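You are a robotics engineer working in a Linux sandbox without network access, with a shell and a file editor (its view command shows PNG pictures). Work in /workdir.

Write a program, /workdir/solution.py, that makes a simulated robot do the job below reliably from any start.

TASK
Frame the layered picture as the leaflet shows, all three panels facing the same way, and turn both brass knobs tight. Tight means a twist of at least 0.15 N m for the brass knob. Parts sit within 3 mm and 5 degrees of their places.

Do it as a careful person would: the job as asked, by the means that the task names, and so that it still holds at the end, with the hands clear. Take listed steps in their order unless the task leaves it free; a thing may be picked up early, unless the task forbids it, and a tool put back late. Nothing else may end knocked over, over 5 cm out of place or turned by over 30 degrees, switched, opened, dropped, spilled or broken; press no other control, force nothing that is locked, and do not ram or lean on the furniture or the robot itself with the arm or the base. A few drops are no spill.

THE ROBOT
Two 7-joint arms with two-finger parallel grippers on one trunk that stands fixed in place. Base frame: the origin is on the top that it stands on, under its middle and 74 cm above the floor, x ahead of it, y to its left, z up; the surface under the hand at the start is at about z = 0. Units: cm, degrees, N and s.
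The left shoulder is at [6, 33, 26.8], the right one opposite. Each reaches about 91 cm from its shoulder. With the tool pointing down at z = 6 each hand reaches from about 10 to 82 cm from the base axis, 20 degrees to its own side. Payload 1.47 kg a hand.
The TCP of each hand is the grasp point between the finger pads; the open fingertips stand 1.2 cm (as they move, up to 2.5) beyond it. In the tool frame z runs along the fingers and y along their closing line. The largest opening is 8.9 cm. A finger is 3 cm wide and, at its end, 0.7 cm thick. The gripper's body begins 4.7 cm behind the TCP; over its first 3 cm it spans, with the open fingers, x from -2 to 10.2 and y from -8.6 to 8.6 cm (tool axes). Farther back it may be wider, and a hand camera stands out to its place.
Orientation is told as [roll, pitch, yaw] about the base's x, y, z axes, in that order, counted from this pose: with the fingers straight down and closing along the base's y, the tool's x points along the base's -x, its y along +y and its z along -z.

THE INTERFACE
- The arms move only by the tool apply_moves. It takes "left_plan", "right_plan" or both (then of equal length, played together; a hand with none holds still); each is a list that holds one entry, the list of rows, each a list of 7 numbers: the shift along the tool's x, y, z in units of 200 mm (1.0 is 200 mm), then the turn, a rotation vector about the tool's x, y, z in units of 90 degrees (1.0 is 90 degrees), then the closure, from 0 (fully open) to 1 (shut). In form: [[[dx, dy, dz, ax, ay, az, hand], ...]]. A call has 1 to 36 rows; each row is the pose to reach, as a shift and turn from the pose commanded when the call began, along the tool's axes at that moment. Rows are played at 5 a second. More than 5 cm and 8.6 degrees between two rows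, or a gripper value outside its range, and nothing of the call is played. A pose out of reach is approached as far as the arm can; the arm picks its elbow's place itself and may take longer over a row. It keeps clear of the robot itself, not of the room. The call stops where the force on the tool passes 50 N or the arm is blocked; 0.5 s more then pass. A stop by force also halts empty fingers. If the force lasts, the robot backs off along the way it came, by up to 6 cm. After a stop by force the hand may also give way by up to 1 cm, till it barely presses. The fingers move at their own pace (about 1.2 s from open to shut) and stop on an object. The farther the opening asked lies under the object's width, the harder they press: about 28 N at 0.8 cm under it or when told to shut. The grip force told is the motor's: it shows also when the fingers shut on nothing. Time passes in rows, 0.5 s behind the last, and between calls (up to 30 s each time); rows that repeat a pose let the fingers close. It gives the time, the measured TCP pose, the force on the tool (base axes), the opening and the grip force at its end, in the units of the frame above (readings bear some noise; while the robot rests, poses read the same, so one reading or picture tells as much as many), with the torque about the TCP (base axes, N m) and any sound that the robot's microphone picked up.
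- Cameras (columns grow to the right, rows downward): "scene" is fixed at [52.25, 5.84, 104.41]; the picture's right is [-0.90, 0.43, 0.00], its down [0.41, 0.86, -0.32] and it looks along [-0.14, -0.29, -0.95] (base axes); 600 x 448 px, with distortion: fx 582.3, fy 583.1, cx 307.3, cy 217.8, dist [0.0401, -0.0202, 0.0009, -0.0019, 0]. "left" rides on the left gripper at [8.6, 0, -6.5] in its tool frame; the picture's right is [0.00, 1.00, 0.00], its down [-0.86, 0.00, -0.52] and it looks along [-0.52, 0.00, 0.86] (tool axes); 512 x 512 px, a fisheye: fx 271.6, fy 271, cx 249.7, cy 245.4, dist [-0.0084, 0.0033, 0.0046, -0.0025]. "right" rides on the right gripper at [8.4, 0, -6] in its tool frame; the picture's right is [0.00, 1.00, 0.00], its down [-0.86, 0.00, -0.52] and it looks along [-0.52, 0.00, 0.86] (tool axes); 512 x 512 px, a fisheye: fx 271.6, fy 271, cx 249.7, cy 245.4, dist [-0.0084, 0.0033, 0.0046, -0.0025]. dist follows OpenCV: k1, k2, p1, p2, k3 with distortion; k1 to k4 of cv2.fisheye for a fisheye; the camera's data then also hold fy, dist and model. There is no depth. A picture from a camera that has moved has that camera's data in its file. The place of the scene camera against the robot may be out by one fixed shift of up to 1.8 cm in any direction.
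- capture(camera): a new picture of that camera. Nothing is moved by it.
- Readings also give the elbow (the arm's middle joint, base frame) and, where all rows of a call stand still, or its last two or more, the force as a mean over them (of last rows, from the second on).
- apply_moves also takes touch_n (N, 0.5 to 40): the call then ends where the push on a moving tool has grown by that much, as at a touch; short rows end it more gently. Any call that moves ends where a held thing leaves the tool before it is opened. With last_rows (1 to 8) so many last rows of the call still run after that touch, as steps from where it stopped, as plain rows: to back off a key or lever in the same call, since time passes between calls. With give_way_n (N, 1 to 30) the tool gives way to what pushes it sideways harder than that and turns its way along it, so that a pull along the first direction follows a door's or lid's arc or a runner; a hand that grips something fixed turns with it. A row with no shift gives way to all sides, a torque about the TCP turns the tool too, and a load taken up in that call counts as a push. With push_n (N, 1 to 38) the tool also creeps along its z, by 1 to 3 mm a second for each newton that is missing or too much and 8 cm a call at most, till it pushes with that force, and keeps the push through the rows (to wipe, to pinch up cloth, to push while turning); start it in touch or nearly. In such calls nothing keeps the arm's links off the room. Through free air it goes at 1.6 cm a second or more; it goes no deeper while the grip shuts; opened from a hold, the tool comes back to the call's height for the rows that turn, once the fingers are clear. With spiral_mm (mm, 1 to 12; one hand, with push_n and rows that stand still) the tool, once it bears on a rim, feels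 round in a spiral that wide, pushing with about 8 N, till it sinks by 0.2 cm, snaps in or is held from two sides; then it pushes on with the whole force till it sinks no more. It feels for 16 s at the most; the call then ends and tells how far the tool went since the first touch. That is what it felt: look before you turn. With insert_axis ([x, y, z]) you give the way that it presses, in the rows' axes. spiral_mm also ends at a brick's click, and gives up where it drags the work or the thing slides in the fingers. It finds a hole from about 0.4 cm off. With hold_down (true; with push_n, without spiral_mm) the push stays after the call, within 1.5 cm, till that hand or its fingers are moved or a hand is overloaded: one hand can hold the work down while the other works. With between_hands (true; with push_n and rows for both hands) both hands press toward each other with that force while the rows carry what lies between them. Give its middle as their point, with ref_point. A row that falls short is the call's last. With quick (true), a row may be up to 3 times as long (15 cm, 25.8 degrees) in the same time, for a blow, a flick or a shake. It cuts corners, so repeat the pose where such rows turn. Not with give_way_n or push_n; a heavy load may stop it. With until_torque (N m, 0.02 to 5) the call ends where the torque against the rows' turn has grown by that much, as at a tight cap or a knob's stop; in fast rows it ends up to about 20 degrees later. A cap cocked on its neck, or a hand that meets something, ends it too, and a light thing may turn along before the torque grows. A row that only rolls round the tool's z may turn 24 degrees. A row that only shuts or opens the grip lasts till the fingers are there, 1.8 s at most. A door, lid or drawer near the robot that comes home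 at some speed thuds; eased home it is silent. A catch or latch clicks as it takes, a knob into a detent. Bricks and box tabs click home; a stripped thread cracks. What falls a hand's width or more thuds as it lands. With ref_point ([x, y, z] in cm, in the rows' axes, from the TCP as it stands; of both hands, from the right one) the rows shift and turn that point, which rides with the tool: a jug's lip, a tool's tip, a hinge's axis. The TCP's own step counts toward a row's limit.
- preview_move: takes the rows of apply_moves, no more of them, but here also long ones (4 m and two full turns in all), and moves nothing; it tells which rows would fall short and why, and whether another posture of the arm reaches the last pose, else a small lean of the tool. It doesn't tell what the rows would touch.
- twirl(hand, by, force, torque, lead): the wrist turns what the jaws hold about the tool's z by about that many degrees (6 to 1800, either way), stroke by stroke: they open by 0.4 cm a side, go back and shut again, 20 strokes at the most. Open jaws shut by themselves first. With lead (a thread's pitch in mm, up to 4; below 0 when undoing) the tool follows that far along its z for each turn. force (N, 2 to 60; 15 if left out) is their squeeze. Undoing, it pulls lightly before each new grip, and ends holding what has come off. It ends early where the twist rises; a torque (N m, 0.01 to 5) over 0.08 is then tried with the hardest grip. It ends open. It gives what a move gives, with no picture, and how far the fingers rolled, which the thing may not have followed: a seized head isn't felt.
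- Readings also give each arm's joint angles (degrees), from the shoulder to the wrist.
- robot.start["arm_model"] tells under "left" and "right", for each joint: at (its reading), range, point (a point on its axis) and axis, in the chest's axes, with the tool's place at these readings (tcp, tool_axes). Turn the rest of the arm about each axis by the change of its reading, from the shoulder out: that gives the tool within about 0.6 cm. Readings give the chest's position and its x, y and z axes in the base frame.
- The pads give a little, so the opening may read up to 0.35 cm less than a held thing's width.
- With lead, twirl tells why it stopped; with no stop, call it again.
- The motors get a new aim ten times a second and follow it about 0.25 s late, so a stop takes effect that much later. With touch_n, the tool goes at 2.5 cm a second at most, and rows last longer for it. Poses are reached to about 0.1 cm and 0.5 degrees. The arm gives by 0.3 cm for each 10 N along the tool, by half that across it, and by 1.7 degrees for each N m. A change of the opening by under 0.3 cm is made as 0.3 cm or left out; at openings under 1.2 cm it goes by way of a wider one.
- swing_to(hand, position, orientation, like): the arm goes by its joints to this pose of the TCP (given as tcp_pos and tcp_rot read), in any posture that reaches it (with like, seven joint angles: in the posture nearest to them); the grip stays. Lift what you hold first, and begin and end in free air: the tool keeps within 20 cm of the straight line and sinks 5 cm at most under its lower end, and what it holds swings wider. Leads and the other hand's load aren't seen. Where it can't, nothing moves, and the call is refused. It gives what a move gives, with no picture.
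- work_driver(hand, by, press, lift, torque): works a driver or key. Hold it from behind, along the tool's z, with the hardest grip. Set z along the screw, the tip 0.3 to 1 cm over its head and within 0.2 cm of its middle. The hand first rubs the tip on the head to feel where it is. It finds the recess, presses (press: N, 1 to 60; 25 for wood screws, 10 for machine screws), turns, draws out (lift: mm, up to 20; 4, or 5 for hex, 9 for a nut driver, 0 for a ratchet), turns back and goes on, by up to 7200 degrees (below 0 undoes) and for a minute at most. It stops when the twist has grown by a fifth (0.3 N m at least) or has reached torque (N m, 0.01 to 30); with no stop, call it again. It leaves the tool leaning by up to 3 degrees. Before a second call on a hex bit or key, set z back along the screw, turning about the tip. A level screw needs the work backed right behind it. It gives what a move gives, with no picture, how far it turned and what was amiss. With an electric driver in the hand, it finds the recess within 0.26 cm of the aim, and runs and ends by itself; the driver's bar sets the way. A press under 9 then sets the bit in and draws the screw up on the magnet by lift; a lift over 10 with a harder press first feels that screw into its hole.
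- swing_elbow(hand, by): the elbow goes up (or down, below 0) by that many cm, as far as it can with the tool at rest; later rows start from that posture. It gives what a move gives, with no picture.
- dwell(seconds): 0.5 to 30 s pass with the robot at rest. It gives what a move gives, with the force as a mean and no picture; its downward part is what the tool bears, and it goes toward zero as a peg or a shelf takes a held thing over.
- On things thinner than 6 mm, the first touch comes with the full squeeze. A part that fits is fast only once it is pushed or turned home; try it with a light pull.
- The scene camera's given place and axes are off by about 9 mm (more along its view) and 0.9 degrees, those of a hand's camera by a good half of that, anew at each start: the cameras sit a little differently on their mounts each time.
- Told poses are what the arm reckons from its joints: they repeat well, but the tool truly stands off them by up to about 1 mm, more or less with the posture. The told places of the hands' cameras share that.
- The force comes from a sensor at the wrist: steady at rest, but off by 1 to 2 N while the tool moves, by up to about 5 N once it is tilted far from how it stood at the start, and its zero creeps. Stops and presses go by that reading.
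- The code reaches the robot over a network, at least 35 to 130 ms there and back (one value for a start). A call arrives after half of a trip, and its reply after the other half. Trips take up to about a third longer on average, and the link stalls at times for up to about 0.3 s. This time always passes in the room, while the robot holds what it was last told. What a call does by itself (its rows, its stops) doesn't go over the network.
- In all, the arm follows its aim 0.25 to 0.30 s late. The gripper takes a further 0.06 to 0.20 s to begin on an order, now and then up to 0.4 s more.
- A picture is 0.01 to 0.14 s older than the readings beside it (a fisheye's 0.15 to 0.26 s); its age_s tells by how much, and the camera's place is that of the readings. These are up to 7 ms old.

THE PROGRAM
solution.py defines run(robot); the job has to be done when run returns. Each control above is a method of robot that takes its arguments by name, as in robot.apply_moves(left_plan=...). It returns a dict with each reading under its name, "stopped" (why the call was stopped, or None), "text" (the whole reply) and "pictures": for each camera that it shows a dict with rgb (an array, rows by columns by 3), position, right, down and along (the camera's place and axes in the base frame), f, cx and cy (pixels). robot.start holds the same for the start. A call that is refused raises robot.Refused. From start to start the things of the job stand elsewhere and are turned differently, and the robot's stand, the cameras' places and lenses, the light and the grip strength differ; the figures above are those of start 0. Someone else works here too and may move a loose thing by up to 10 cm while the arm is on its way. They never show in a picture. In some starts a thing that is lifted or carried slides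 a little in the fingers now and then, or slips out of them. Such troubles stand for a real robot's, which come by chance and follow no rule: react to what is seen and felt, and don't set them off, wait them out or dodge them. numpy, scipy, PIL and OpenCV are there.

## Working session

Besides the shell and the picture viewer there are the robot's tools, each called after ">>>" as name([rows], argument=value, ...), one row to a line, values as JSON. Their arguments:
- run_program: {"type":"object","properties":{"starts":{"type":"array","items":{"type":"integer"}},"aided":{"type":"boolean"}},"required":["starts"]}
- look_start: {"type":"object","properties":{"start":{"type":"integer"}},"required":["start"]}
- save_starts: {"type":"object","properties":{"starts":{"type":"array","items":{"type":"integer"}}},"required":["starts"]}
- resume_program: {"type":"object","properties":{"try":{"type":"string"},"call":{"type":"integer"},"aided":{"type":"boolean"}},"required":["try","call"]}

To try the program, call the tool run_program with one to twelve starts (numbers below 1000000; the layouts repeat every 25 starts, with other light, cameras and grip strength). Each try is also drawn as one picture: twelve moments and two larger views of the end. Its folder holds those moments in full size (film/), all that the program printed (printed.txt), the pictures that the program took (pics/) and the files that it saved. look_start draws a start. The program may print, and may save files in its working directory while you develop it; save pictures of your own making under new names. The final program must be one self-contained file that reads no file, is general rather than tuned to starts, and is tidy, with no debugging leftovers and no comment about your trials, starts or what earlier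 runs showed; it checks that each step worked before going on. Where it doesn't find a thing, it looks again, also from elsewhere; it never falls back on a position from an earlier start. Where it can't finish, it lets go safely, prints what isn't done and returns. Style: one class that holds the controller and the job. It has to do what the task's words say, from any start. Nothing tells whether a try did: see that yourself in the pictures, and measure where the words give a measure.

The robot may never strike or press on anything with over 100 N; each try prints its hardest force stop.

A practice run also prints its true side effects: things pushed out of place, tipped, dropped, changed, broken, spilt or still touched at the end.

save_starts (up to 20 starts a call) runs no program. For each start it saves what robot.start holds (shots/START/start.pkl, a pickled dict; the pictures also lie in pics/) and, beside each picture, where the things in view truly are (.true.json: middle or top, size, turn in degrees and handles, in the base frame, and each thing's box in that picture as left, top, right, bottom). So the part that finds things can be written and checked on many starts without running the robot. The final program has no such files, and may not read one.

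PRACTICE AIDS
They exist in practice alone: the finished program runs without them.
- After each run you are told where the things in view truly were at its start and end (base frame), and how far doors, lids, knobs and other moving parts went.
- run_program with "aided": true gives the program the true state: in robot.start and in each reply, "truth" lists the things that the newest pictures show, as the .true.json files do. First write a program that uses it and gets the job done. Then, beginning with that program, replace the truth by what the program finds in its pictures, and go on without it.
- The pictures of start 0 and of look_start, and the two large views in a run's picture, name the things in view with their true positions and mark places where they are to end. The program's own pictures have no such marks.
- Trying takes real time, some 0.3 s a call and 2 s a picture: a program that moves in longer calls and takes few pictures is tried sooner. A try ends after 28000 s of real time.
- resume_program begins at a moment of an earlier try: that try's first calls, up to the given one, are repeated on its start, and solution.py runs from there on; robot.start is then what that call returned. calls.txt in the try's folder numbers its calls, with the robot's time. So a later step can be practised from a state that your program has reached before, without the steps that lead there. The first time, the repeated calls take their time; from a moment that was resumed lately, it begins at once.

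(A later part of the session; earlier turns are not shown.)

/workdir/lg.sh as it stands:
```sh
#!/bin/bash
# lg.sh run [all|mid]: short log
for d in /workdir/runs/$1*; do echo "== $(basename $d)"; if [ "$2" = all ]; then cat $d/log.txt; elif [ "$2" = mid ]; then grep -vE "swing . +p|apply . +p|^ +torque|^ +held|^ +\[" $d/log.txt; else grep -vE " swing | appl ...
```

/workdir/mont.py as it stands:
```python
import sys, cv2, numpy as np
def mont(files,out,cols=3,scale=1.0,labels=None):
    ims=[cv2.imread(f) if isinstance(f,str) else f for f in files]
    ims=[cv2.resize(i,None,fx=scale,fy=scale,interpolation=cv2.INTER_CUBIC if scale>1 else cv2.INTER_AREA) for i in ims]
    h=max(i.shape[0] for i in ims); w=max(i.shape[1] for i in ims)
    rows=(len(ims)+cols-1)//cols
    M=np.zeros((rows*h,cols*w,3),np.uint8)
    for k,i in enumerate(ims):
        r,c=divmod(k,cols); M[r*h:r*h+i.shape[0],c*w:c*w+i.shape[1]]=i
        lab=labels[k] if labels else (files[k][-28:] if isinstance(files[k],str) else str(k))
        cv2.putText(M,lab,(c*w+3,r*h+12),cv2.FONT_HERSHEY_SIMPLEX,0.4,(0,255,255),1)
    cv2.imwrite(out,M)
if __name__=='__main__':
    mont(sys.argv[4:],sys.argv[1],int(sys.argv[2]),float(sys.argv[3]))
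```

```bash
cd /workdir && cat src/5_skills.py
```

```text
    # ------------------------------------------------------------ handling a part

    def examine(self, thing):
        """Looks at a thing from close by and fits its pose. False if it isn't there."""
        points, before = corners(solid_of(thing)).reshape(-1, 3), [other.pose for other in self.things]
        points = points[points[:, 2] >= np.median(points[:, 2])]
        looks = self.look_round(points, 15 if thing.kind == 'knob' else 19, [thing])
        views = [next(looks)]
        while True:
            views.append(next(looks))
            if thing.base:
                self.fit(thing.base, views, slack=FLAT)
            if in_rack(thing):
                fit = [self.fit_in_rack(panel, views) for panel in self.family(thing.base)[1:] + [thing]][-1]
            elif thing.base:
                fit = self.best_fit(thing, self.lookalikes(thing), views, (5, 3, 2, 1.5))
            else:
                slack = FLAT if thing.kind in ('plinth', 'rack') else LOOSE
                fit = self.best_fit(thing, self.lookalikes(thing), views, (10, 7, 5, 3, 2, 1.5), slack)
            sure = (self.face(thing, views) > 1 if thing.kind in PANELS else
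                    thing.pose[2, 2] > 0.985 if thing.kind == 'knob' else thing.kind != 'post' or fit.lead > 4)
            if fit.match < 0.3 or sure and fit.match > 0.5 or len(views) == 4:
                break
        if fit.match < 0.38:
            for other, pose in zip(self.things, before):
                other.pose = pose
            return False
        if thing.kind == 'knob' and sure:
            self.best_fit(thing, [shift(*thing.pose[:3, 3])], views, (3, 2, 1.5), (1, 1, 1, 0.01, 0.01, 0.01))
        return True

    def fit_in_rack(self, panel, views):
        """Fits a panel that stands in a slot, where it can only lean a little."""
        self.face(panel, views)
        return self.best_fit(panel, upright(panel) @ turn('x', np.arange(-8, 9, 2)), views, (4, 3, 2, 1.5), SLOTTED)

    @staticmethod
    def lookalikes(thing):
        """The poses that a distant view may have taken for each other."""
        if thing.kind == 'post':
            return [thing.pose, thing.pose @ flat_pose(0.4, 0, 0, 180)]
        if thing.kind == 'knob':
            axes = [Z, -Z] + [pose[:3, 0] for pose in SPINS[::2]]
            return [thing.pose] + [pose_along(thing.pose[:3, 3], axis, X) for axis in axes]
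        return [thing.pose]

    def face(self, panel, views):
        """Turns the panel's pose round if its paint is seen on the other side. Gives how sure that is."""
        xs = np.linspace(-8, 8, 17)
        points, vote = place(panel.pose, np.column_stack([xs, 0 * xs, panel_top(panel.kind, xs) - 1.6])), 0.0
        for view in views:
            camera = self.camera(view)
            pixels, sight = project(view.lens, camera, points), camera[:3, 3] - points
            screens = np.vstack([view.robot] + [solid_of(thing) for thing in self.others([panel])])
            seen = (sample(view.inside, pixels) > 0) & ~hidden(points, camera[:3, 3], grown(screens, 0.2))
            facing = -unit(sight) @ panel.pose[:3, 1]
            weight = seen * np.sign(facing) * ramp(np.abs(facing), 0.15, 0.5) * 20 / np.linalg.norm(sight, axis=1)
            vote += weight @ (sample(self.material(view, [panel.kind]), pixels) / 255 - 0.3)
        if vote < -0.5:
            panel.pose = panel.pose @ turn('z', 180)
        return abs(vote)

    def reach_for(self, thing, way):
        """Brings the open fingers round the thing. Gives the pose that it will have once they shut."""
        hand, grasp = way.hand, way.grasp
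        self.calibrate(hand)
        self.grip(hand, grasp.opening)
        self.travel(hand, way.joints)
        if not self.refresh(thing.base or thing, self.snap(hand)):
            raise RuntimeError(f'the {thing.kind} is no longer where it was')
        pose = spot_pose(way.spot, way.pose)
        entry = pose @ grasp.pose
        if on_edge(thing):
            # The hand leans to pass a taller neighbour, and rights itself before it grips.
            entry = shift(*(0.7 * (thing.pose @ grasp.pose - entry) @ (0, 0, PAD_MIDDLE, 1))[:3]) @ entry
            pose = upright(thing) @ turn('x', np.clip(step_between(upright(thing), pose)[3], -2, 2))
        near, far = way_out(entry, way.spot.depth)
        if thing.kind in PANELS and abs(entry[2, 1]) > 0.3:
            near = entry @ shift(z=-4)
        self.move(hand, far)
        self.glide(hand, near, entry, pose @ grasp.pose, pace=0.5, touch_n=5)
        if apart(self.tool(hand), pose @ grasp.pose)[0] > 0.3:
            self.glide(hand, near, far)
            raise RuntimeError(f'the fingers met something on their way to the {thing.kind}')
        return pose

    def pick(self, thing, way):
        """Takes the thing up. The grasp counts as a failed one till the thing has come free."""
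        hand, grasp = way.hand, way.grasp
        thing.failed.append(grasp)
        pose = self.reach_for(thing, way)
        near, far = way_out(self.commanded(hand), way.spot.depth)
        self.grip(hand, 0)
        if abs(self.width(hand) - grasp.width + 0.03) > 0.35:
            self.grip(hand, min(max(self.width(hand) + 1, grasp.opening), FULL_OPENING))
            self.glide(hand, near, far)
            raise RuntimeError(f'the {thing.kind} was not grasped')
        thing.hand, thing.grasp, thing.hold = hand, grasp, inverse(self.tool(hand)) @ pose
        if not self.glide(hand, near, pace=0.4, touch_n=15):
            self.glide(hand, pose @ grasp.pose, pace=0.2, touch_n=18)
            self.let_go(thing)
            self.glide(hand, near, far)
            raise RuntimeError(f'the {thing.kind} does not come free')
        thing.base, thing.failed = None, []
        self.move(hand, far, pace=0.5, touch_n=10)

    def push(self, panel):
        """Pushes a lying panel with the shut fingers to where there is room for them."""
        hand, posture, start, end = self.plan_push(panel)
        self.grip(hand, 0)
        self.travel(hand, posture)
        if self.glide(hand, shift(z=1) @ start, pace=0.5, touch_n=4):
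            if not self.glide(hand, start, pace=0.1, touch_n=2):
                self.glide(hand, shift(z=0.1) @ self.tool(hand))
            panel.pose, panel.fallen = shift(*(0.7 * (end - start)[:2, 3])) @ panel.pose, True
            end = end @ inverse(start) @ self.commanded(hand)
            # The panel catches now and then; short, light pushes free it and leave the rack in its place.
            for _ in range(6):
                if self.glide(hand, end, pace=0.3, touch_n=3):
                    break
        self.move(hand, *way_out(self.tool(hand), OVER_RACK), pace=1)

    def ways_for_held(self, thing, spots):
        """The ways to the spots for a thing as it now sits in the fingers."""
        grasp = Record(**{**vars(thing.grasp), 'pose': inverse(thing.hold)})
        return [way for spot in spots for way in self.ways(thing, spot, thing.hand, [grasp], -0.05)]

    def check_hold(self, thing, way, view):
        """Corrects a held thing's pose in the fingers by the view, and makes sure that it hasn't slid."""
        seen = self.refresh(thing, view)
        distance, angle = apart(way.grasp.pose, inverse(thing.hold))
        strict = thing.kind in (*PANELS, 'knob') and way.spot.final and not thing.misses
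        if way.spot.base and not seen or distance > (0.22 if strict else 0.7) or angle > 4:
            raise RuntimeError(f'the {thing.kind} has slid in the fingers')

    def line_up(self, thing, way):
        """Brings the held thing over its place, by what the camera shows of both. Gives the tool's
        pose for that place."""
        self.travel(way.hand, way.joints)
        for close in (False, True):
            view = self.snap(way.hand)
            # A panel's corner is hard to tell from a stud next to it; it is seen better while it is levelled.
            if thing.kind not in PANELS or not (close or thing.misses % 2):
                self.check_hold(thing, way, view)
            if way.spot.base and not self.refresh(way.spot.base, view):
                self.locate(way.spot.base)
                raise RuntimeError(f'the {way.spot.base.kind} has been moved')
            tool = spot_pose(way.spot, way.pose) @ inverse(thing.hold)
            if not way.spot.base:
                break
            self.move(way.hand, way_out(tool, way.spot.depth - way.drop)[0], pace=1.5)
        return tool

    def level_out(self, panel):
        """Presses a held panel's lower edge on a level surface, which turns it straight in the fingers
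        and shows how deep it sits in them."""
        hand, plinth = panel.hand, self.plinth
        ledges = [flat_pose(0, y, PLINTH_TOP, yaw) for y in (-3.4, 3.4) for yaw in (0, 180)]
        bare = [flat_pose(x, y, 0, yaw) for x, y in self.bare_places(panel) for yaw in range(0, 360, 45)]
        ways = (self.ways_for_held(panel, [new_spot(plinth, ledges, POST_HEIGHT)])
                or self.ways_for_held(panel, [new_spot(None, [pose], 4) for pose in bare]))
        if not ways:
            return
        way = min(ways, key=lambda way: way.cost)
        self.travel(hand, way.joints)
        pose = spot_pose(way.spot, way.pose)
        self.glide(hand, shift(z=3) @ pose @ way.grasp.pose, pace=0.5, touch_n=6)
        if not self.glide(hand, shift(z=-2.3) @ pose @ way.grasp.pose, pace=0.15, touch_n=13):
            panel.hold, panel.pose = inverse(self.tool(hand)) @ pose, pose
            self.refresh(panel, self.snap(hand))
        self.move(hand, way_out(self.tool(hand), way.spot.depth)[1], pace=2)

    def put(self, thing, way):
        hand, spot = way.hand, way.spot
        tool = self.line_up(thing, way)
        if thing.kind in PANELS and spot.final:
            tool = self.thread_in(thing, tool, spot.depth - way.drop)
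        elif spot.depth and way.pose[2, 2] > 0.5:
            tool = self.feel_in(thing, tool, spot)
        if thing.kind == 'knob' and spot.final:
            thing.hand, thing.base = None, spot.base
            self.glide(hand, shift(z=-0.1) @ self.commanded(hand))
            return self.tighten(thing, way)
        force = 10 if thing.kind == 'post' and spot.depth else 5
        if self.glide(hand, shift(z=0.6) @ tool, pace=0.3, touch_n=force):
            self.glide(hand, shift(z=-0.5) @ tool, pace=0.12, touch_n=force - 1)
        # Once it is well in, it can be let go; the next look tells whether it has gone all the way.
        if spot.depth and self.tool(hand)[2, 3] > tool[2, 3] + 0.55 * min(spot.depth, 5):
            self.move(hand, *way_out(tool, spot.depth - way.drop), pace=1)
            raise RuntimeError(f'the {thing.kind} stuck on its way in')
        self.let_go(thing)
        thing.base = spot.base
        if spot.depth:
            thing.pose = shift(z=-way.drop) @ spot_pose(spot, way.pose)
        self.move(hand, *way_out(self.commanded(hand), spot.depth - way.drop))

    def thread_in(self, panel, tool, depth):
        """Enters a panel into its grooves corner first: the lower corner goes in with room to spare
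        and nudges its post outward, which makes room for the other. Gives the tool's pose for the
        panel's place."""
        hand, side = panel.hand, np.sign(place(inverse(panel.hold), HAND_CAMERA)[0])
        near, far = ((0, 0), (0, 0), (0, 1), (0, -1), (1, 1), (-1, -1))[panel.misses % 6]
        pose = tool @ panel.hold @ flat_pose(0, 0.08 * (near + far), 0, 0.5 * side * (near - far))
        corner = shift(z=depth) @ pose @ shift(side * PANEL_HALF)
        path = [corner @ shift(side * x, 0, z) @ turn('y', side * tilt) @ shift(-side * PANEL_HALF) @ inverse(panel.hold)
                for x, z, tilt in ((-0.25, 0.4, 5), (-0.25, -0.8, 5), (0.25, -0.8, 4.5), (0.25, -0.8, 0), (0, -1, 0))]
        self.move(hand, path[0], pace=1)
        if not self.glide(hand, *path[1:], pace=0.12, touch_n=2.5):
            self.move(hand, shift(z=3) @ self.tool(hand), pace=0.5)
            raise RuntimeError(f'the {panel.kind} missed its grooves')
        return pose @ inverse(panel.hold)

    def let_go(self, thing):
        hand, thing.hand = thing.hand, None
        self.grip(hand, thing.grasp.opening)

    def feel_in(self, thing, tool, spot):
        """Lowers the held thing till it has entered its seat. Where it lands on the rim, it is
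        wiggled, and then tried again a little aside. Gives the tool's pose for the place found."""
        height, stride, wiggle, entered = {'post': (-TENON, 0.12, 2.5, 0.4), 'knob': (KNOB_BASE, 0.3, 0, 0.14)
                                           }.get(thing.kind, (0, 0.15, 0.5, 0.45))
        hand, foot = thing.hand, thing.hold @ shift(z=height)
        for hop in sorted(itertools.product(range(-2, 3), repeat=2), key=np.linalg.norm)[:13]:
            rim = shift(*(spot.base.pose[:2, :2] @ hop * stride), spot.depth) @ tool
            self.hover(hand, shift(z=0.3) @ rim, foot[:3, 3])
            self.glide(hand, shift(z=-1.1) @ self.commanded(hand), pace=0.12, touch_n=4 if wiggle else 3)
            if wiggle and self.tool(hand)[2, 3] > rim[2, 3] - entered:
                self.play(hand, [shift(z=-0.03 * k) @ self.commanded(hand) @ foot @ turn('z', wiggle * np.sin(k * np.pi / 3))
                                 @ inverse(foot) for k in range(1, 25)], touch_n=7)
            if self.tool(hand)[2, 3] < rim[2, 3] - entered:
                return shift(*((self.commanded(hand) - tool) @ foot)[:2, 3]) @ tool
            self.glide(hand, shift(z=0.5) @ self.commanded(hand))
        self.move(hand, shift(z=4) @ rim)
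        raise RuntimeError(f'the {thing.kind} does not go into its place')

    def tighten(self, knob, way):
        """Turns the knob, which sits on its stud between the fingers, stroke by stroke: briskly with
        a light grip till it binds, then slowly with a firm one, till the wrist has twice felt it tight."""
        hand, middle, seat = way.hand, self.commanded(way.hand), self.seat(knob)
        stops = 0
        for _ in range(26):
            self.grip(hand, 0 if stops else way.grasp.width - 0.4)
            if self.width(hand) < way.grasp.width - 0.3:
                break
            self.roll(hand, middle @ turn('z', STROKE / 2), 4 if stops else 20, until_torque=TIGHT_NM if stops else 0.08)
            stops = stops + 1 if 'torque' in (self.reading['stopped'] or '') else 0
            self.grip(hand, way.grasp.opening)
            knob.tight = stops == 3
            if knob.tight:
                break
            self.roll(hand, middle @ turn('z', -STROKE / 2), 23)
            middle = shift(z=max(-THREAD * STROKE / 360, (seat @ way.grasp.pose - middle)[2, 3])) @ middle
            self.glide(hand, middle @ turn('z', -STROKE / 2))
        knob.pose = middle @ inverse(way.grasp.pose)
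        self.move(hand, shift(z=6) @ self.commanded(hand))

    # ------------------------------------------------------------ the job

    def seat(self, thing):
        """The nearest of the poses in which a part is to end."""
        poses = [spot_pose(goal, pose) for goal in self.goals(thing.kind)
                 for pose, drop in zip(goal.poses, goal.drops) if not drop]
        seat = min(poses, key=lambda pose: np.dot(apart(pose, thing.pose), (10, 1)))
        return pose_along(seat[:3, 3], Z, thing.pose[:3, 0]) if thing.kind == 'knob' else seat

    def advance(self, thing):
        """Looks how things stand with a part and takes the step that comes next."""
        if thing.hand:
            return self.put(thing, self.second_way(thing))
        thing.misses = 0
        self.locate(thing)
        seat = self.seat(thing)
        # A part that is this near its place, and as low, is held there by its socket, grooves or studs.
        offset = np.abs(middle_of(thing) - middle_of(new_thing(thing.kind, seat)))
        if np.all(offset < (0.5, 0.5, 0.28)) and (thing.tight if thing.kind == 'knob' else apart(seat, thing.pose)[1] < 4):
            thing.pose = seat @ twist(np.clip(step_between(seat, thing.pose), -PLAY, PLAY))
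            thing.done, thing.base = True, self.plinth
        elif thing.kind == 'knob' and np.all(offset < (0.6, 0.6, 1.1)):
            ways = [way for hand in HANDS for way in self.ways(thing, self.source(thing), hand, GRASPS['knob'][:1], -0.2)]
            way = cheapest(ways, 'the knob cannot be reached')
            self.reach_for(thing, way)
            self.tighten(thing, way)
        elif transfer := self.plan(thing):
            self.pick(thing, transfer.pick)
            self.put(thing, transfer.put)
        elif thing.kind in PANELS and not on_edge(thing):
            self.push(thing)
        else:
            raise RuntimeError(f'no way was found to take hold of the {thing.kind}')

    def second_way(self, thing):
        """Where to take a part that is still held after a step went wrong: to its goal once more,
        or to a rest, to be grasped anew."""
        thing.misses += 1
        if thing.kind in PANELS:
            self.level_out(thing)
        hopeful = thing.grasp.exact and thing.misses <= {'knob': 0, 'post': 2, 'rail': 2}.get(thing.kind, 5)
        return cheapest(hopeful and self.ways_for_held(thing, self.goals(thing.kind))
                        or self.ways_for_held(thing, self.rests(thing)), f'there is no place for the {thing.kind}')

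    def install(self, kind):
        """Brings one part of this kind to its place; after a step that went wrong it looks again."""
        thing = None
        for _ in range(14):
            try:
                thing = thing or self.next_of(kind)
                self.advance(thing)
                if thing.done:
                    return
            except (RuntimeError, self.robot.Refused) as trouble:
                print(f'Trying again: {trouble}.')
        raise RuntimeError(f'the {kind} could not be brought to its place')

    def stand_back(self):
        """Sets down what is still held and takes the hands away from the work."""
        for hand in HANDS:
            for thing in self.held(hand):
                with contextlib.suppress(RuntimeError, self.robot.Refused):
                    self.travel(hand, cheapest(self.ways_for_held(thing, self.rests(thing)), 'no room').joints)
                with contextlib.suppress(RuntimeError, self.robot.Refused):
                    self.glide(hand, shift(z=-self.tool(hand)[2, 3]) @ self.tool(hand), pace=0.4, touch_n=4)
                thing.hand = None
                self.grip(hand, thing.grasp.opening)
                self.glide(hand, shift(z=10) @ self.tool(hand))
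        for hand in HANDS if self.all_of('plinth') else ():
            with contextlib.suppress(RuntimeError, self.robot.Refused):
                self.park(hand)

    def run(self):
        try:
            self.survey()
            for kind in self.steps_left():
                self.install(kind)
            print('The picture is framed and both knobs are tight.')
        except (RuntimeError, self.robot.Refused) as trouble:
            print(f'Stopping: {trouble}. Not in place yet: {", ".join(self.steps_left())}.')
        self.stand_back()


def run(robot):
    PictureFramer(robot).run()
```

```bash
cd /workdir && ./lg.sh 038_start722 | head -70; cat runs/038_start722/printed.txt | tail -20
```

```text
== 038_start722
survey leaflet[-.21 .09 -.02] plinth[.02 .04 0] rack sky[-.03 -.05 0] hills[-.02 -.09 -.02] meadow[-.08 -.01 -.25] board rail[.04 -.09 .04] post[.02 -.01 .03] post[.01 -.08 .07] knob[.09 0 .03] knob[.07 -.06 -.06]
#29 INSTALL post t34
 calibrated right [8.84 -.27 -6.48] err[.04 .05 0] tilt .0/0
 #49 examine post m0.67 lead10.8 [66.22 -71.4 1.88] err[.02 0 .08] tilt 90.1/90
 #49 pick post right cost2.0 lean15 [-32. 50 -2. 68. 10 48. 152.] grasp [2.14 0 9.98] [-.97 0 .26]
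 #53 ref post m0.81 seen64 [0 .03 .02 .02 0 0] err[.03 -.03 .07] tilt 90.1/90
 #58 put post final=False cost2.1 lean15 [9. 39. -8. 83. -5. 69. -40]
 #62 ref post m0.74 seen56 [-.03 .04 -.07 .26 .08 .01] err[.02 -.07 .09] tilt 89.9/90
 #72 examine post m0.77 lead21.8 [65.62 -32.34 .96] err[.02 -.04 -.04] tilt 90.1/90
 #72 pick post right cost1.9 lean30 [4. 22. -10 119. 57. 30 -99.] grasp [2.27 0 7.19] [-.87 0 -.5]
 #76 ref post m0.67 seen73 [0 -.06 .03 -.07 0 0] err[.03 -.1 -.04] tilt 90.1/90
 #81 put post final=True cost0.9 lean60 [-10 11. -8. 126. 4. 104. 1.]
 #85 ref post m0.83 seen55 [.05 .1 0 .59 .12 -.02] err[.09 -.05 .02] tilt .5/0
 #85 ref plinth m0.91 seen58 [-.01 -.07 -.01 0 0 -.06] err[.07 .1 -.01] tilt .0/0
 #88 ref post m0.84 seen55 [.02 0 0 .06 .02 -.06] err[.01 -.05 .06] tilt .1/0
 #88 ref plinth m0.90 seen58 [.04 .01 -.02 0 0 .03] err[.03 .11 -.03] tilt .0/0
 #103 examine post m0.84 lead22.2 [25.75 -37.6 9.63] err[.05 0 .03] tilt .1/0
#103 INSTALL post t179
 #109 examine post m0.76 lead18.9 [62.34 -48.17 8.32] err[-.06 -.07 .02] tilt .0/0
 #109 pick post right cost0.2 lean0 [-12. 24. -3. 92. 2. 65. 72.] grasp [.2 0 11.51] [0 0 -1.]
 #114 ref post m0.78 seen45 [.05 -.02 0 0 0 -.05] err[-.02 -.09 .01] tilt .0/0
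 #119 put post final=True cost0.2 lean0 [-30 -14. 13. 135. 4. 58. -89.]
 #122 ref post m0.62 seen52 [-.01 .03 .01 -.02 0 .12] err[.01 -.08 .06] tilt .2/0
 #122 ref plinth m0.79 seen93 [-.03 .18 0 0 0 -.22] err[0 -.02 -.03] tilt .0/0
 #125 ref post m0.63 seen52 [0 -.02 .01 -.07 .05 .02] err[.03 -.07 0] tilt .3/0
 #125 ref plinth m0.77 seen94 [.01 .01 0 0 0 .01] err[-.01 -.02 -.03] tilt .0/0
 #139 examine post m0.68 lead4.2 [43.43 -44.56 9.55] err[-.07 -.06 -.05] tilt .2/0
 #139 pick post right cost0.2 lean0 [-25. -13. 8. 135. 2. 59. -88.] grasp [.2 0 11.51] [0 0 -1.]
 #143 ref plinth m0.75 seen126 [-.02 .01 0 0 0 -.03] err[-.01 -.06 -.03] tilt .0/0
 #148 put post final=True cost0.3 lean0 [-2. -14. -14. 135. -4. 58. 97.]
 #151 ref post m0.46 seen51 [.04 -.08 -.14 -1.16 -.35 .29] err[-.02 .03 -.23] tilt 1.2/0
 #151 ref plinth m0.79 seen98 [.02 -.11 .01 0 0 .23] err[0 .06 -.03] tilt .0/0
 #154 ref post m0.46 seen51 [0 0 0 0 0 .03] err[-.03 -.01 -.24] tilt .1/1
 #154 ref plinth m0.83 seen91 [-.02 .02 0 0 0 -.05] err[.01 .03 -.02] tilt .0/0
!! Trying again: the post does not go into its place.
 #239 put post final=True cost0.2 lean1 [-16. -14. 0 135. -1. 58. 96.]
 #242 ref post m0.46 seen51 [-.01 -.01 0 0 .04 .05] err[.05 -.01 -.19] tilt .1/1
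 #242 ref plinth m0.81 seen97 [0 -.03 0 0 0 .07] err[.02 .05 -.02] tilt .0/0
 #245 ref post m0.47 seen51 [0 0 0 .04 .03 .06] err[.04 0 -.25] tilt .1/1
 #245 ref plinth m0.84 seen90 [-.02 0 0 0 0 -.02] err[.04 .04 -.01] tilt .0/0
!! Trying again: the post does not go into its place.
 #330 put post final=True cost0.2 lean1 [-17. -14. 0 135. -1. 58. 96.]
 #333 ref post m0.47 seen51 [.01 -.02 0 -.08 -.04 0] err[-.03 -.02 -.21] tilt .2/1
 #333 ref plinth m0.82 seen97 [.04 -.01 0 0 0 -.1] err[.01 .06 -.01] tilt .0/0
 #336 ref post m0.47 seen51 [0 0 .01 0 .02 .04] err[.04 -.02 -.23] tilt .2/1
 #336 ref plinth m0.83 seen90 [-.03 0 0 0 0 -.02] err[.03 .05 -.01] tilt .0/0
!! Trying again: the post does not go into its place.
!! Trying again: there is no place for the post.
!! Trying again: there is no place for the post.
!! Trying again: there is no place for the post.
!! Trying again: there is no place for the post.
!! Trying again: there is no place for the post.
!! Trying again: there is no place for the post.
!! Trying again: there is no place for the post.
!! Trying again: there is no place for the post.
!! Trying again: there is no place for the post.
!! Trying again: there is no place for the post.
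!! the post could not be brought to its place
!! done 1 calls 422 pics 38 real 1266 cpu 69
```

```bash
cd /workdir && ./lg.sh 038_start724 | head -90; cat dev/debug.py | head -150
```

```text
== 038_start724
survey leaflet[-.16 .07 -.02] plinth[.11 -.04 0] rack sky[.12 .01 0] hills[.08 -.2 -.03] meadow[0 -.11 -.25] board rail[.1 -.11 .08] post[.02 -.07 .1] post[.1 .25 .61] knob[.07 -.06 -.03] knob[.01 -.02 .42]
#29 INSTALL post t33
 calibrated right [8.54 .06 -6.98] err[.11 0 0] tilt .0/0
 #52 examine post m0.72 lead29.6 [68.09 -70.29 1.84] err[.09 .01 .04] tilt 90.2/90
 #52 pick post right cost1.7 lean15 [-30 49. -5. 69. 15. 51. 136.] grasp [2.14 0 7.98] [-.97 0 .26]
 #57 ref post m0.75 seen61 [.01 .03 -.04 -.06 0 0] err[.05 -.04 .05] tilt 90.2/90
 #62 put post final=False cost1.7 lean15 [1. 40 -1. 82. -10 69. -41.]
 #68 ref post m0.74 seen55 [.06 -.03 -.03 -.31 -.11 .04] err[.03 .07 .08] tilt 90.3/90
 #78 examine post m0.78 lead21.9 [64.64 -37.41 1.05] err[.04 .09 .05] tilt 90.2/90
 #78 pick post right cost2.0 lean30 [-25. 19. 12. 123. 47. 29. -100] grasp [2.27 0 9.69] [-.87 0 -.5]
 #81 ref post m0.70 seen71 [0 -.03 .12 -.05 0 0] err[-.03 -.01 .05] tilt 90.2/90
 #86 put post final=True cost0.8 lean60 [-39. -1. 2. 137. 38. 93. 30]
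 #91 ref post m0.75 seen64 [.03 .03 -.01 .35 -.08 -.01] err[.04 -.08 .02] tilt .3/0
 #91 ref plinth m0.94 seen51 [-.05 .04 0 0 0 .01] err[.07 -.05 -.01] tilt .0/0
 #94 ref post m0.74 seen64 [.01 0 -.01 .05 -.01 -.03] err[.03 -.12 .04] tilt .4/0
 #94 ref plinth m0.86 seen57 [-.01 .03 -.01 0 0 -.08] err[.04 -.06 -.02] tilt .0/0
 #110 examine post m0.76 lead18.9 [34.47 -33.16 9.64] err[.07 .04 .04] tilt .1/0
#110 INSTALL post t194
 #116 examine post m0.82 lead19.9 [65.77 -53.79 8.4] err[.07 .11 .1] tilt .1/0
 #116 pick post right cost0.1 lean0 [-20 34. 1. 76. -1. 70 0] grasp [.2 0 11.33] [0 0 -1.]
 #120 ref post m0.78 seen49 [.01 -.04 0 0 0 .02] err[.07 .07 .1] tilt .1/0
 #125 put post final=True cost0.1 lean0 [-29. -19. -3. 141. -1. 59. -128.]
 #128 ref post m0.70 seen48 [.01 .02 -.01 .21 -.06 .01] err[.09 .05 .08] tilt .2/0
 #128 ref plinth m0.94 seen63 [-.02 .08 0 0 0 -.05] err[.05 -.02 -.02] tilt .0/0
 #131 ref post m0.72 seen48 [-.02 0 -.02 .05 .02 -.03] err[.06 -.07 .07] tilt .2/0
 #131 ref plinth m0.92 seen62 [-.03 -.02 0 0 0 0] err[.08 -.05 -.02] tilt .0/0
 #145 examine post m0.80 lead12.7 [36.63 -52. 9.7] err[-.07 0 .1] tilt .3/0
#145 INSTALL meadow t242
 #154 examine meadow m0.77 lead0.1 [15.75 -20.64 3.45] err[-.05 -.14 -.25] tilt .0/0
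 #154 pick meadow right cost5.5 lean12 [96. -23. -11. 159. 160 -50 154.] grasp [-1.75 0 6.1] [.17 0 -.98]
 #161 ref rack m0.68 seen265 [.04 -.06 .04 0 -.01 .11] err[-.06 -.07 .04] tilt .0/0
 #166 put meadow final=True cost4.9 lean10 [-36. -25. 9. 131. 12. 79. 52.]
 #169 DROP meadow from [30.24 -15.28 21.41]
!! Trying again: the meadow slipped out of the fingers.
 #178 find_again meadow 2 [28.61 -16.49 .19] err[-.09 -.19 -.01] tilt 90.9/90
 #184 examine meadow m0.65 lead0.0 [28.54 -16.38 .24] err[-.16 -.08 .04] tilt 95.2/90
 #184 push
 #195 pushed err[-.66 -.48 .04] tilt 95.2/90
 #201 find_again meadow 2 [25.99 -13.7 .13] err[-.21 -.2 -.07] tilt 94.0/90
 #207 examine meadow m0.58 lead0.0 [26.02 -13.68 .09] err[-.18 -.18 -.11] tilt 95.9/90
 #207 push
 #212 pushed err[.1 -.97 -.11] tilt 95.9/90
 #218 find_again meadow 2 [22.84 -10.29 .38] err[-.16 -.09 .18] tilt 95.8/90
 #224 examine meadow m0.65 lead0.0 [22.88 -10.36 .22] err[-.12 -.16 .02] tilt 91.9/90
 #224 pick meadow right cost6.7 lean45 [-20 -13. 34. 148. 42. 80 -147.] grasp [5.09 -2.79 2.28] [-.71 .71 0]
 #230 ref meadow m0.65 seen49 [.02 -.02 -.02 0 0 .03] err[-.12 -.19 .04] tilt 91.9/90
!! Trying again: the meadow was not grasped.
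 #242 examine meadow False m0.15 lead0.0 [22.88 -10.39 .24] err[.78 .51 .04] tilt 91.9/90
 #248 find_again meadow 2 [21.99 -10.92 .2] err[-.11 -.02 0] tilt 94.6/90
 #255 examine meadow m0.56 lead0.0 [22.02 -11.07 .29] err[-.08 -.17 .09] tilt 91.3/90
 #255 push
 #261 pushed err[.59 -1.13 .09] tilt 91.3/90
 #267 find_again meadow 2 [17.91 -5.9 .42] err[-.29 -.1 .22] tilt 95.0/90
 #273 examine meadow m0.55 lead0.0 [17.9 -5.91 .43] err[-.3 -.11 .23] tilt 91.3/90
 #273 pick meadow right cost4.6 lean1 [91. -23. -18. 153. -8. 50 -49.] grasp [-4.5 -2.28 2.29] [0 1. 0]
 #278 ref meadow m0.56 seen59 [.07 .07 .01 0 0 .23] err[-.25 -.16 .16] tilt 91.3/90
!! Trying again: the meadow was not grasped.
 #289 examine meadow False m0.13 lead0.0 [17.95 -5.96 .36] err[-1.35 -1.26 .16] tilt 91.3/90
 #295 find_again meadow 2 [19.24 -4.75 .27] err[-.06 -.05 .07] tilt 94.4/90
 #302 examine meadow m0.61 lead0.0 [19.2 -4.81 .24] err[-.1 -.11 .04] tilt 93.3/90
 #302 pick meadow right cost5.1 lean3 [42. -21. 29. 149. 14. 53. -73.] grasp [-4.5 -2.41 2.29] [0 1. 0]
 #305 ref meadow m0.49 seen59 [-.08 -.03 -.02 0 0 -.28] err[-.17 -.06 .07] tilt 93.3/90
!! Trying again: the meadow was not grasped.
 #316 examine meadow False m0.12 lead0.0 [19.13 -4.76 .27] err[1.13 1.24 .07] tilt 93.3/90
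!! Trying again: no free way was found for the right arm.
!! Trying again: the right arm was stopped: row 5: the force on the tool passed its limit at 52 N (the readings are from after the stop); the commanded pose is now the measured one.
!! Trying again: the right arm was stopped: stopped: the force on the tool passed its limit at 52 N (the readings are from after the stop); the commanded pose is now the measured one.
!! Trying again: the right arm was stopped: stopped: the force on the tool passed its limit at 64 N (the readings are from after the stop); the commanded pose is now the measured one.
!! Trying again: the right arm was stopped: stopped: the force on the tool passed its limit at 78 N (the readings are from after the stop); the commanded pose is now the measured one.
!! Trying again: the right arm was stopped: stopped: the force on the tool passed its limit at 55 N (the readings are from after the stop); the commanded pose is now the measured one.
!! Trying again: the right arm was stopped: stopped: the force on the tool passed its limit at 76 N (the readings are from after the stop); the commanded pose is now the measured one.
!! the meadow could not be brought to its place
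!! done 2 calls 343 pics 69 real 1373 cpu 151


# ======================= DEV ONLY =======================
import pickle, time, traceback, os
np.set_printoptions(precision=2, suppress=True, linewidth=200)
RESUME = None
LOG = []
def log(*a):
    with open('log.txt', 'a') as f: print(*a, file=f)
import builtins
def print(*a, file=None):
    builtins.print(*a, file=file)
    if file is None: log('!!', *a)
class Spy:
    def __init__(s, robot): s.r = robot; s.start = robot.start; s.Refused = robot.Refused; s.n = RESUME[1] if RESUME else 0; s.truth = {}; s.pics = 0
    def __getattr__(s, name):
        def call(**k):
            s.n += 1
            try: r = getattr(s.r, name)(**k)
            except s.r.Refused as e:
                s.n -= 1; log(f'   #{s.n} {name} REFUSED {str(e)[:300]}', np.round(k.get('like', [])), np.round(k.get('position', []))); raise
            if 'truth' in r: s.truth = r['truth']
            h = k.get('hand') or next((x[:-5] for x in k if x.endswith('_plan')), None)
            if name == 'capture': s.pics += 1
            if h and name != 'preview_move':
                o = {a: b for a, b in k.items() if not a.endswith('_plan') and a not in ('hand', 'position', 'orientation', 'like')}
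                dev = np.abs(np.array(r[h + '_joint angles']) - k['like']).max() if 'like' in k else 0
                log(f"   #{s.n} t{r['time_s']:.0f} {name[:5]} {h[0]} {o or ''} p{np.array(r[h + '_tcp_pos'])} F{np.round(r[h + '_wrist_force'], 1)} w{r[h + '_grip_width']}",
                    f"UNLIKE {np.round(k['like'])} {np.round(r[h + '_joint angles'])}" if dev > 12 else '', 'STOP ' + r['stopped'].replace('the force on the tool changed by as much as was asked','touch').split('; the commanded')[0][:200] if r['stopped'] else '',
                    *[f'{a}={b}' for a, b in r.items() if a not in s.start and a not in ('stopped', 'text', 'truth') and 'mean force' not in a and 'joints allow' not in a and not a.startswith('stopped')])
                if 'until_torque' in k: log('       torque', r[h + '_wrist_torque'], np.round(r[h + '_joint angles']))
                if name == 'twirl' or 'spiral_mm' in k: log('      ', [l for l in r['text'].split('\n') if not l.startswith(('left_', 'right_', 'chest', 'time'))], r[h + '_wrist_torque'])
            return r
        return call
class Dev(PictureFramer):
    def err(s, t):
        c = [u for u in s.robot.truth if t.kind in u['name'].split()[-1:] + u['name'].split()[:1]]
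        if not c: return ''
        u = min(c, key=lambda u: np.linalg.norm(middle_of(t) - u['centre']))
        return f"err{middle_of(t) - u['centre']} tilt {angle_between(t.pose[:3, 2], Z):.1f}/{u['tilt']}"
    def note(s, r):
        ok = super().note(r)
        for t in s.things:
            if t.hand and s.robot.truth and 'pictures' not in r or t.hand and s.robot.truth and not r['pictures']: log('         held', s.err(t))
        return ok
    def state(s): return {k: v for k, v in s.__dict__.items() if k != 'robot'}
    def snap(s, hand):
        v = super().snap(hand); os.makedirs('st', exist_ok=True)
        pickle.dump((s.state(), v), open(f'st/v{s.robot.n}.pkl', 'wb')); return v
    def refresh(s, t, view):
        b = t.pose; ok = super().refresh(t, view); a = t.pose
        f = s.fit(t, [view], (2,), (1e-4,) * 6)
        log(f'  #{s.robot.n} refresh {t.kind} {ok} m{f.match:.2f} seen{f.seen:.0f}', step_between(b, a), s.err(t)); return ok
    def best_fit(s, *a, **k):
        s.last_fit = super().best_fit(*a, **k); return s.last_fit
    def examine(s, t):
        ok = super().examine(t); f = s.last_fit
        log(f' #{s.robot.n} examine {t.kind} {ok} m{f.match:.2f} lead{f.lead:.1f}', middle_of(t), s.err(t)); return ok
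    def pick(s, t, w):
        log(f' #{s.robot.n} pick {t.kind} {w.hand} cost{w.cost:.1f} lean{angle_between((spot_pose(w.spot, w.pose) @ w.grasp.pose)[:3, 2], -Z):.0f}', w.joints.round(), 'grasp', w.grasp.pose[:3, 3], w.grasp.pose[:3, 2]); return super().pick(t, w)
    def put(s, t, w):
        pickle.dump((s.state(), t, w), open(f'st/p{s.robot.n}.pkl', 'wb'))
        log(f' #{s.robot.n} put {t.kind} final={w.spot.final} cost{w.cost:.1f} lean{angle_between((spot_pose(w.spot, w.pose) @ w.grasp.pose)[:3, 2], -Z):.0f}', w.joints.round()); return super().put(t, w)
    def find_again(s, t, views):
        ok = super().find_again(t, views); log(f' #{s.robot.n} find_again {t.kind} {len(views)} {ok}', middle_of(t), s.err(t)); return ok
    def calibrate(s, h):
        if h not in s.calibrated: super().calibrate(h); log(' calibrated', h, s.mount[h][:3, 3], s.err(s.all_of('plinth')[0]))
    def survey(s):
        if not s.things:
            super().survey(); log('survey', *[f'{t.kind}{s.err(t)[3:].split(" tilt")[0]}' for t in s.things])
    def push(s, t): log(f' #{s.robot.n} push'); super().push(t); log(f' #{s.robot.n} pushed', s.err(t))
    def level_out(s, t): log(f' #{s.robot.n} level_out'); return super().level_out(t)
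    def install(s, kind):
        os.makedirs('st', exist_ok=True); pickle.dump(s.state(), open(f'st/s{s.robot.n}.pkl', 'wb'))
        log(f"#{s.robot.n} INSTALL {kind} t{s.reading['time_s']:.0f}"); return super().install(kind)
def run(robot):
    F = Dev(Spy(robot)); t0 = time.time(); os.makedirs('st', exist_ok=True)
    try:
        if RESUME:
            d = f'/workdir/runs/{RESUME[0]}/st/'
            if os.path.exists(d + f's{RESUME[1]}.pkl'): F.__dict__.update(pickle.load(open(d + f's{RESUME[1]}.pkl', 'rb')))
            elif not os.path.exists(d + f'p{RESUME[1]}.pkl'): F.__dict__.update(pickle.load(open(d + f'v{RESUME[1]}.pkl', 'rb'))[0])
            for p in F.things: vars(p).setdefault('failed', []); vars(p).setdefault('tight', False); vars(p).setdefault('fallen', False)
            F.balked = {h: [] for h in HANDS}
            if F.things and 'experiment' in globals(): return experiment(F)
            if not F.things:
                st, t, w = pickle.load(open(d + f'p{RESUME[1]}.pkl', 'rb')); F.__dict__.update(st)
                if 'experiment' in globals(): return experiment(F, t, w)
                F.put(t, w)
        whole(F) if 'whole' in globals() else F.run()
    except Exception: log(traceback.format_exc()); print(traceback.format_exc().splitlines()[-1])
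    print('done', sum(t.done for t in F.things), 'calls', F.robot.n, 'pics', F.robot.pics, 'real', round(time.time() - t0), 'cpu', round(time.process_time()))
```

```bash
cd /workdir && ./lg.sh 038_start724 all | sed -n '/#302 pick/,$p' | head -60; cat dev/off.py; ls runs/038_start724 runs/038_start724/film
```

```text
 #302 pick meadow right cost5.1 lean3 [42. -21. 29. 149. 14. 53. -73.] grasp [-4.5 -2.41 2.29] [0 1. 0]
 #303 t575 swing r p[16.07 -1.55 14.31] F[-.5 -.5 .1] w5.98 stops so far=1, the hardest at 50 N
 #305 ref meadow m0.49 seen59 [-.08 -.03 -.02 0 0 -.28] err[-.17 -.06 .07] tilt 93.3/90
 #306 t577 apply r p[15.98 -1.55 14.41] F[-.4 -.3 .1] w5.98 stops so far=1, the hardest at 50 N
 #307 t583 apply r {'touch_n': 5} p[15.99 -1.46 2.67] F[-.8 -.3 0] w5.98 stops so far=1, the hardest at 50 N
 #308 t584 apply r p[16.08 -1.37 2.82] F[-.2 .4 4.] w0.0 stops so far=1, the hardest at 50 N
 #309 t586 apply r p[15.97 -1.5 2.67] F[-.7 -.1 .2] w5.95 stops so far=1, the hardest at 50 N
 #310 t588 apply r p[15.92 -1.57 14.34] F[-.6 -.4 .2] w5.95 stops so far=1, the hardest at 50 N
!! Trying again: the meadow was not grasped.
 #311 t589 swing r p[28.04 -10.14 12.32] F[-1. -.3 .3] w5.95 stops so far=1, the hardest at 50 N
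 #314 t593 swing r p[15.99 2.16 9.07] F[-.6 -.1 .1] w5.95 stops so far=1, the hardest at 50 N
 #316 examine meadow False m0.12 lead0.0 [19.13 -4.76 .27] err[1.13 1.24 .07] tilt 93.3/90
 #317 t597 swing r p[21.42 -3.59 29.43] F[-.9 -.1 0] w5.95 stops so far=1, the hardest at 50 N
 #320 t604 apply r p[21.32 -3.62 59.39] F[-1.2 -.3 -.1] w5.95 stops so far=1, the hardest at 50 N
 #321 t606 swing r p[32.39 -7.05 49.44] F[-1. -.4 .1] w5.95 stops so far=1, the hardest at 50 N
 #322 t609 swing r p[37.83 -6.82 36.74] F[-.4 -.7 .4] w5.95 stops so far=1, the hardest at 50 N
 #323 t610 swing r p[44.55 -20.28 31.45] F[-.3 -1.3 .1] w5.95 stops so far=1, the hardest at 50 N
 #323 swing_to REFUSED it found no way there; nothing moved [61. 17. 5. 102. 10 78. 32.] [22. 12. 18.]
 #324 t612 swing r p[37.13 -1.75 24.55] F[-.4 -1. .1] w5.95 stops so far=1, the hardest at 50 N
 #324 swing_to REFUSED it found no way there; nothing moved [61. 17. 5. 102. 10 78. 32.] [22. 12. 18.]
 #324 swing_to REFUSED it found no way there; nothing moved [53. 12. 3. 102. 4. 83. 35.] [30 6. 21.]
 #325 t614 apply r p[37.16 -1.78 39.46] F[-.6 -.6 -.1] w5.95 stops so far=1, the hardest at 50 N
 #326 t616 swing r p[48.93 -14.72 43.52] F[-.7 -.9 .4] w5.95 stops so far=1, the hardest at 50 N
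 #326 swing_to REFUSED it found no way there; nothing moved [61. 17. 5. 102. 10 78. 32.] [22. 12. 18.]
 #327 t618 swing r p[39.2 2.69 30.16] F[-.6 -.7 .4] w5.95 stops so far=1, the hardest at 50 N
 #327 swing_to REFUSED it found no way there; nothing moved [61. 17. 5. 102. 10 78. 32.] [22. 12. 18.]
 #327 swing_to REFUSED it found no way there; nothing moved [53. 16. 5. 93. 2. 87. 32.] [31. 9. 24.]
 #328 t621 swing r p[42.68 2.48 34.66] F[-.9 -.1 -.1] w5.95 stops so far=1, the hardest at 50 N
 #328 swing_to REFUSED it found no way there; nothing moved [61. 17. 5. 102. 10 78. 32.] [22. 12. 18.]
 #328 swing_to REFUSED it found no way there; nothing moved [50 11. 4. 97. 6. 79. 27.] [33. 9. 26.]
 #329 t622 apply r p[42.63 2.45 39.61] F[-1.1 -.1 0] w5.95 stops so far=1, the hardest at 50 N
 #330 t624 swing r p[47.15 -14.15 42.2] F[-.9 -.3 0] w5.95 stops so far=1, the hardest at 50 N
 #331 t626 swing r p[54.13 -7.05 34.99] F[-.9 -.3 .2] w5.95 stops so far=1, the hardest at 50 N
 #331 swing_to REFUSED it found no way there; nothing moved [61. 17. 5. 102. 10 78. 32.] [22. 12. 18.]
 #332 t627 swing r p[40.15 6.04 26.43] F[1.3 -1. 7.5] w6.36 stops so far=1, the hardest at 50 N
 #332 swing_to REFUSED it found no way there; nothing moved [61. 17. 5. 102. 10 78. 32.] [22. 12. 18.]
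 #333 t629 apply r p[40.12 6.08 30.89] F[-.8 -.5 .3] w5.98 stops so far=1, the hardest at 50 N
 #334 t630 swing r p[50.29 3.4 45.02] F[-.6 -.5 .3] w5.98 stops so far=1, the hardest at 50 N
 #335 t631 swing r p[52.67 -4.97 30.61] F[-.9 -.8 .2] w5.98 stops so far=1, the hardest at 50 N
 #335 swing_to REFUSED it found no way there; nothing moved [61. 17. 5. 102. 10 78. 32.] [22. 12. 18.]
 #336 t633 swing r p[38.96 6.44 23.69] F[-.9 -.6 .4] w5.98 stops so far=1, the hardest at 50 N
 #336 swing_to REFUSED it found no way there; nothing moved [61. 17. 5. 102. 10 78. 32.] [22. 12. 18.]
 #336 swing_to REFUSED it found no way there; nothing moved [59. 17. -2. 97. 7. 80 30] [31. 10 21.]
!! Trying again: no free way was found for the right arm.
 #337 t635 swing r p[18.95 -4.9 25.83] F[-1.7 .1 5.1] w6.09 stops so far=1, the hardest at 50 N
 #338 t637 apply r p[19.44 -4.13 19.31] F[-.7 -.1 -1.5] w6.32 STOP row 5: the force on the tool passed its limit at 52 N (the readings are from after the stop) stops so far=2, the hardest at 52 N
!! Trying again: the right arm was stopped: row 5: the force on the tool passed its limit at 52 N (the readings are from after the stop); the commanded pose is now the measured one.
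 #339 t638 swing r p[19.98 -3.06 18.73] F[-1. -.1 .3] w6.36 UNLIKE [72. -19. -7. 159. -4. 41. 8.] [69. -27. -4. 150 -2. 54. 7.] STOP stopped: the force on the tool passed its limit at 52 N (the readings are from after the stop) st
!! Trying again: the right arm was stopped: stopped: the force on the tool passed its limit at 52 N (the readings are from after the stop); the commanded pose is now the measured one.
 #340 t640 swing r p[20.18 -2.36 18.53] F[-1.8 -.7 .4] w6.36 UNLIKE [72. -19. -7. 159. -4. 41. 8.] [69. -25. -3. 148. -1. 54. 6.] STOP stopped: the force on the tool passed its limit at 64 N (the readings are from after the stop) 
!! Trying again: the right arm was stopped: stopped: the force on the tool passed its limit at 64 N (the readings are from after the stop); the commanded pose is now the measured one.
 #341 t641 swing r p[20.45 -1.94 18.34] F[-1.1 -1.5 .7] w6.36 UNLIKE [72. -19. -7. 159. -4. 41. 8.] [70 -24. -5. 148. -2. 53. 7.] STOP stopped: the force on the tool passed its limit at 78 N (the readings are from after the stop) 
!! Trying again: the right arm was stopped: stopped: the force on the tool passed its limit at 78 N (the readings are from after the stop); the commanded pose is now the measured one.
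 #342 t642 swing r p[20.56 -1.71 18.31] F[-1.2 -1.5 .7] w6.36 UNLIKE [72. -19. -7. 159. -4. 41. 8.] [70 -23. -4. 148. -2. 53. 7.] STOP stopped: the force on the tool passed its limit at 55 N (the readings are from after the stop) 
!! Trying again: the right arm was stopped: stopped: the force on the tool passed its limit at 55 N (the readings are from after the stop); the commanded pose is now the measured one.
 #343 t644 swing r p[20.59 -1.54 18.25] F[-.9 -1. .1] w6.36 STOP stopped: the force on the tool passed its limit at 76 N (the readings are from after the stop) stops so far=7, the hardest at 78 N
!! Trying again: the right arm was stopped: stopped: the force on the tool passed its limit at 76 N (the readings are from after the stop); the commanded pose is now the measured one.
!! the meadow could not be brought to its place
!! done 2 calls 343 pics 69 real 1373 cpu 151
import sys,glob,pickle,time,os
sys.path.insert(0,'/workdir')
import numpy as np,cv2
from mont import mont
np.set_printoptions(precision=2,suppress=True,linewidth=170)
open('/tmp/sol.py','w').write(''.join(open(f).read() for f in sorted(glob.glob('/workdir/src/[1-9]*.py'))))
exec(compile(open('/tmp/sol.py').read(),'/tmp/sol.py','exec'))
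class Dummy:
    start={}
def overlay(F,view,things=None,scale=2,size=None,gamma=.7):
    cam=F.camera(view);things=things or F.things
    c=np.array([256,200.]) if size is None else project(view.lens,cam,middle_of(things[0])[None])[0].clip(60,450)
    size=size or (int(512*scale),int(400*scale))
    M=np.array([[scale,0,size[0]/2-scale*c[0]],[0,scale,size[1]/2-scale*c[1]]],float)
    im=cv2.warpAffine((255*(view.lens['rgb'][:,:,::-1]/255.)**gamma).astype(np.uint8),M,size,flags=cv2.INTER_CUBIC)
    for t in things:
        e=F.find_edges(t,view,cam,2,grown(np.vstack([boxes()]+[solid_of(u) for u in F.things if u is not t]),-.08))
        if e is None: continue
        for p,o,s in zip(project(view.lens,cam,e.points)@M[:,:2].T+M[:,2],e.offset,e.strength):
            cv2.circle(im,tuple(np.round(p).astype(int)),1,(0,255,0) if abs(o)<1 and s>.4 else (0,0,255),-1)
    return im
def survey(d):
    F=PictureFramer(Dummy);V=[]
    for r in pickle.load(open(d+'/log.pkl','rb')):
        (h,c),=r['pictures'].items();F.reading=r['reading']
        V.append(F.make_view(h,c))
    return F,V
def load(run,n):
    st,v=pickle.load(open(glob.glob(f'/workdir/runs/{run}*/st/v{n}.pkl')[0],'rb'));F=PictureFramer(Dummy);F.__dict__.update(st);return F,v
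def views(run): return sorted(int(os.path.basename(f)[1:-4]) for f in glob.glob(f'/workdir/runs/{run}*/st/v*.pkl'))
runs/038_start724:
calls.txt
film
film.png
log.txt
pics
printed.txt
solution.py
st

runs/038_start724/film:
00_0s.png
01_25s.png
02_71s.png
03_104s.png
04_133s.png
05_168s.png
06_204s.png
07_266s.png
08_332s.png
09_419s.png
10_525s.png
11_644s.png
```

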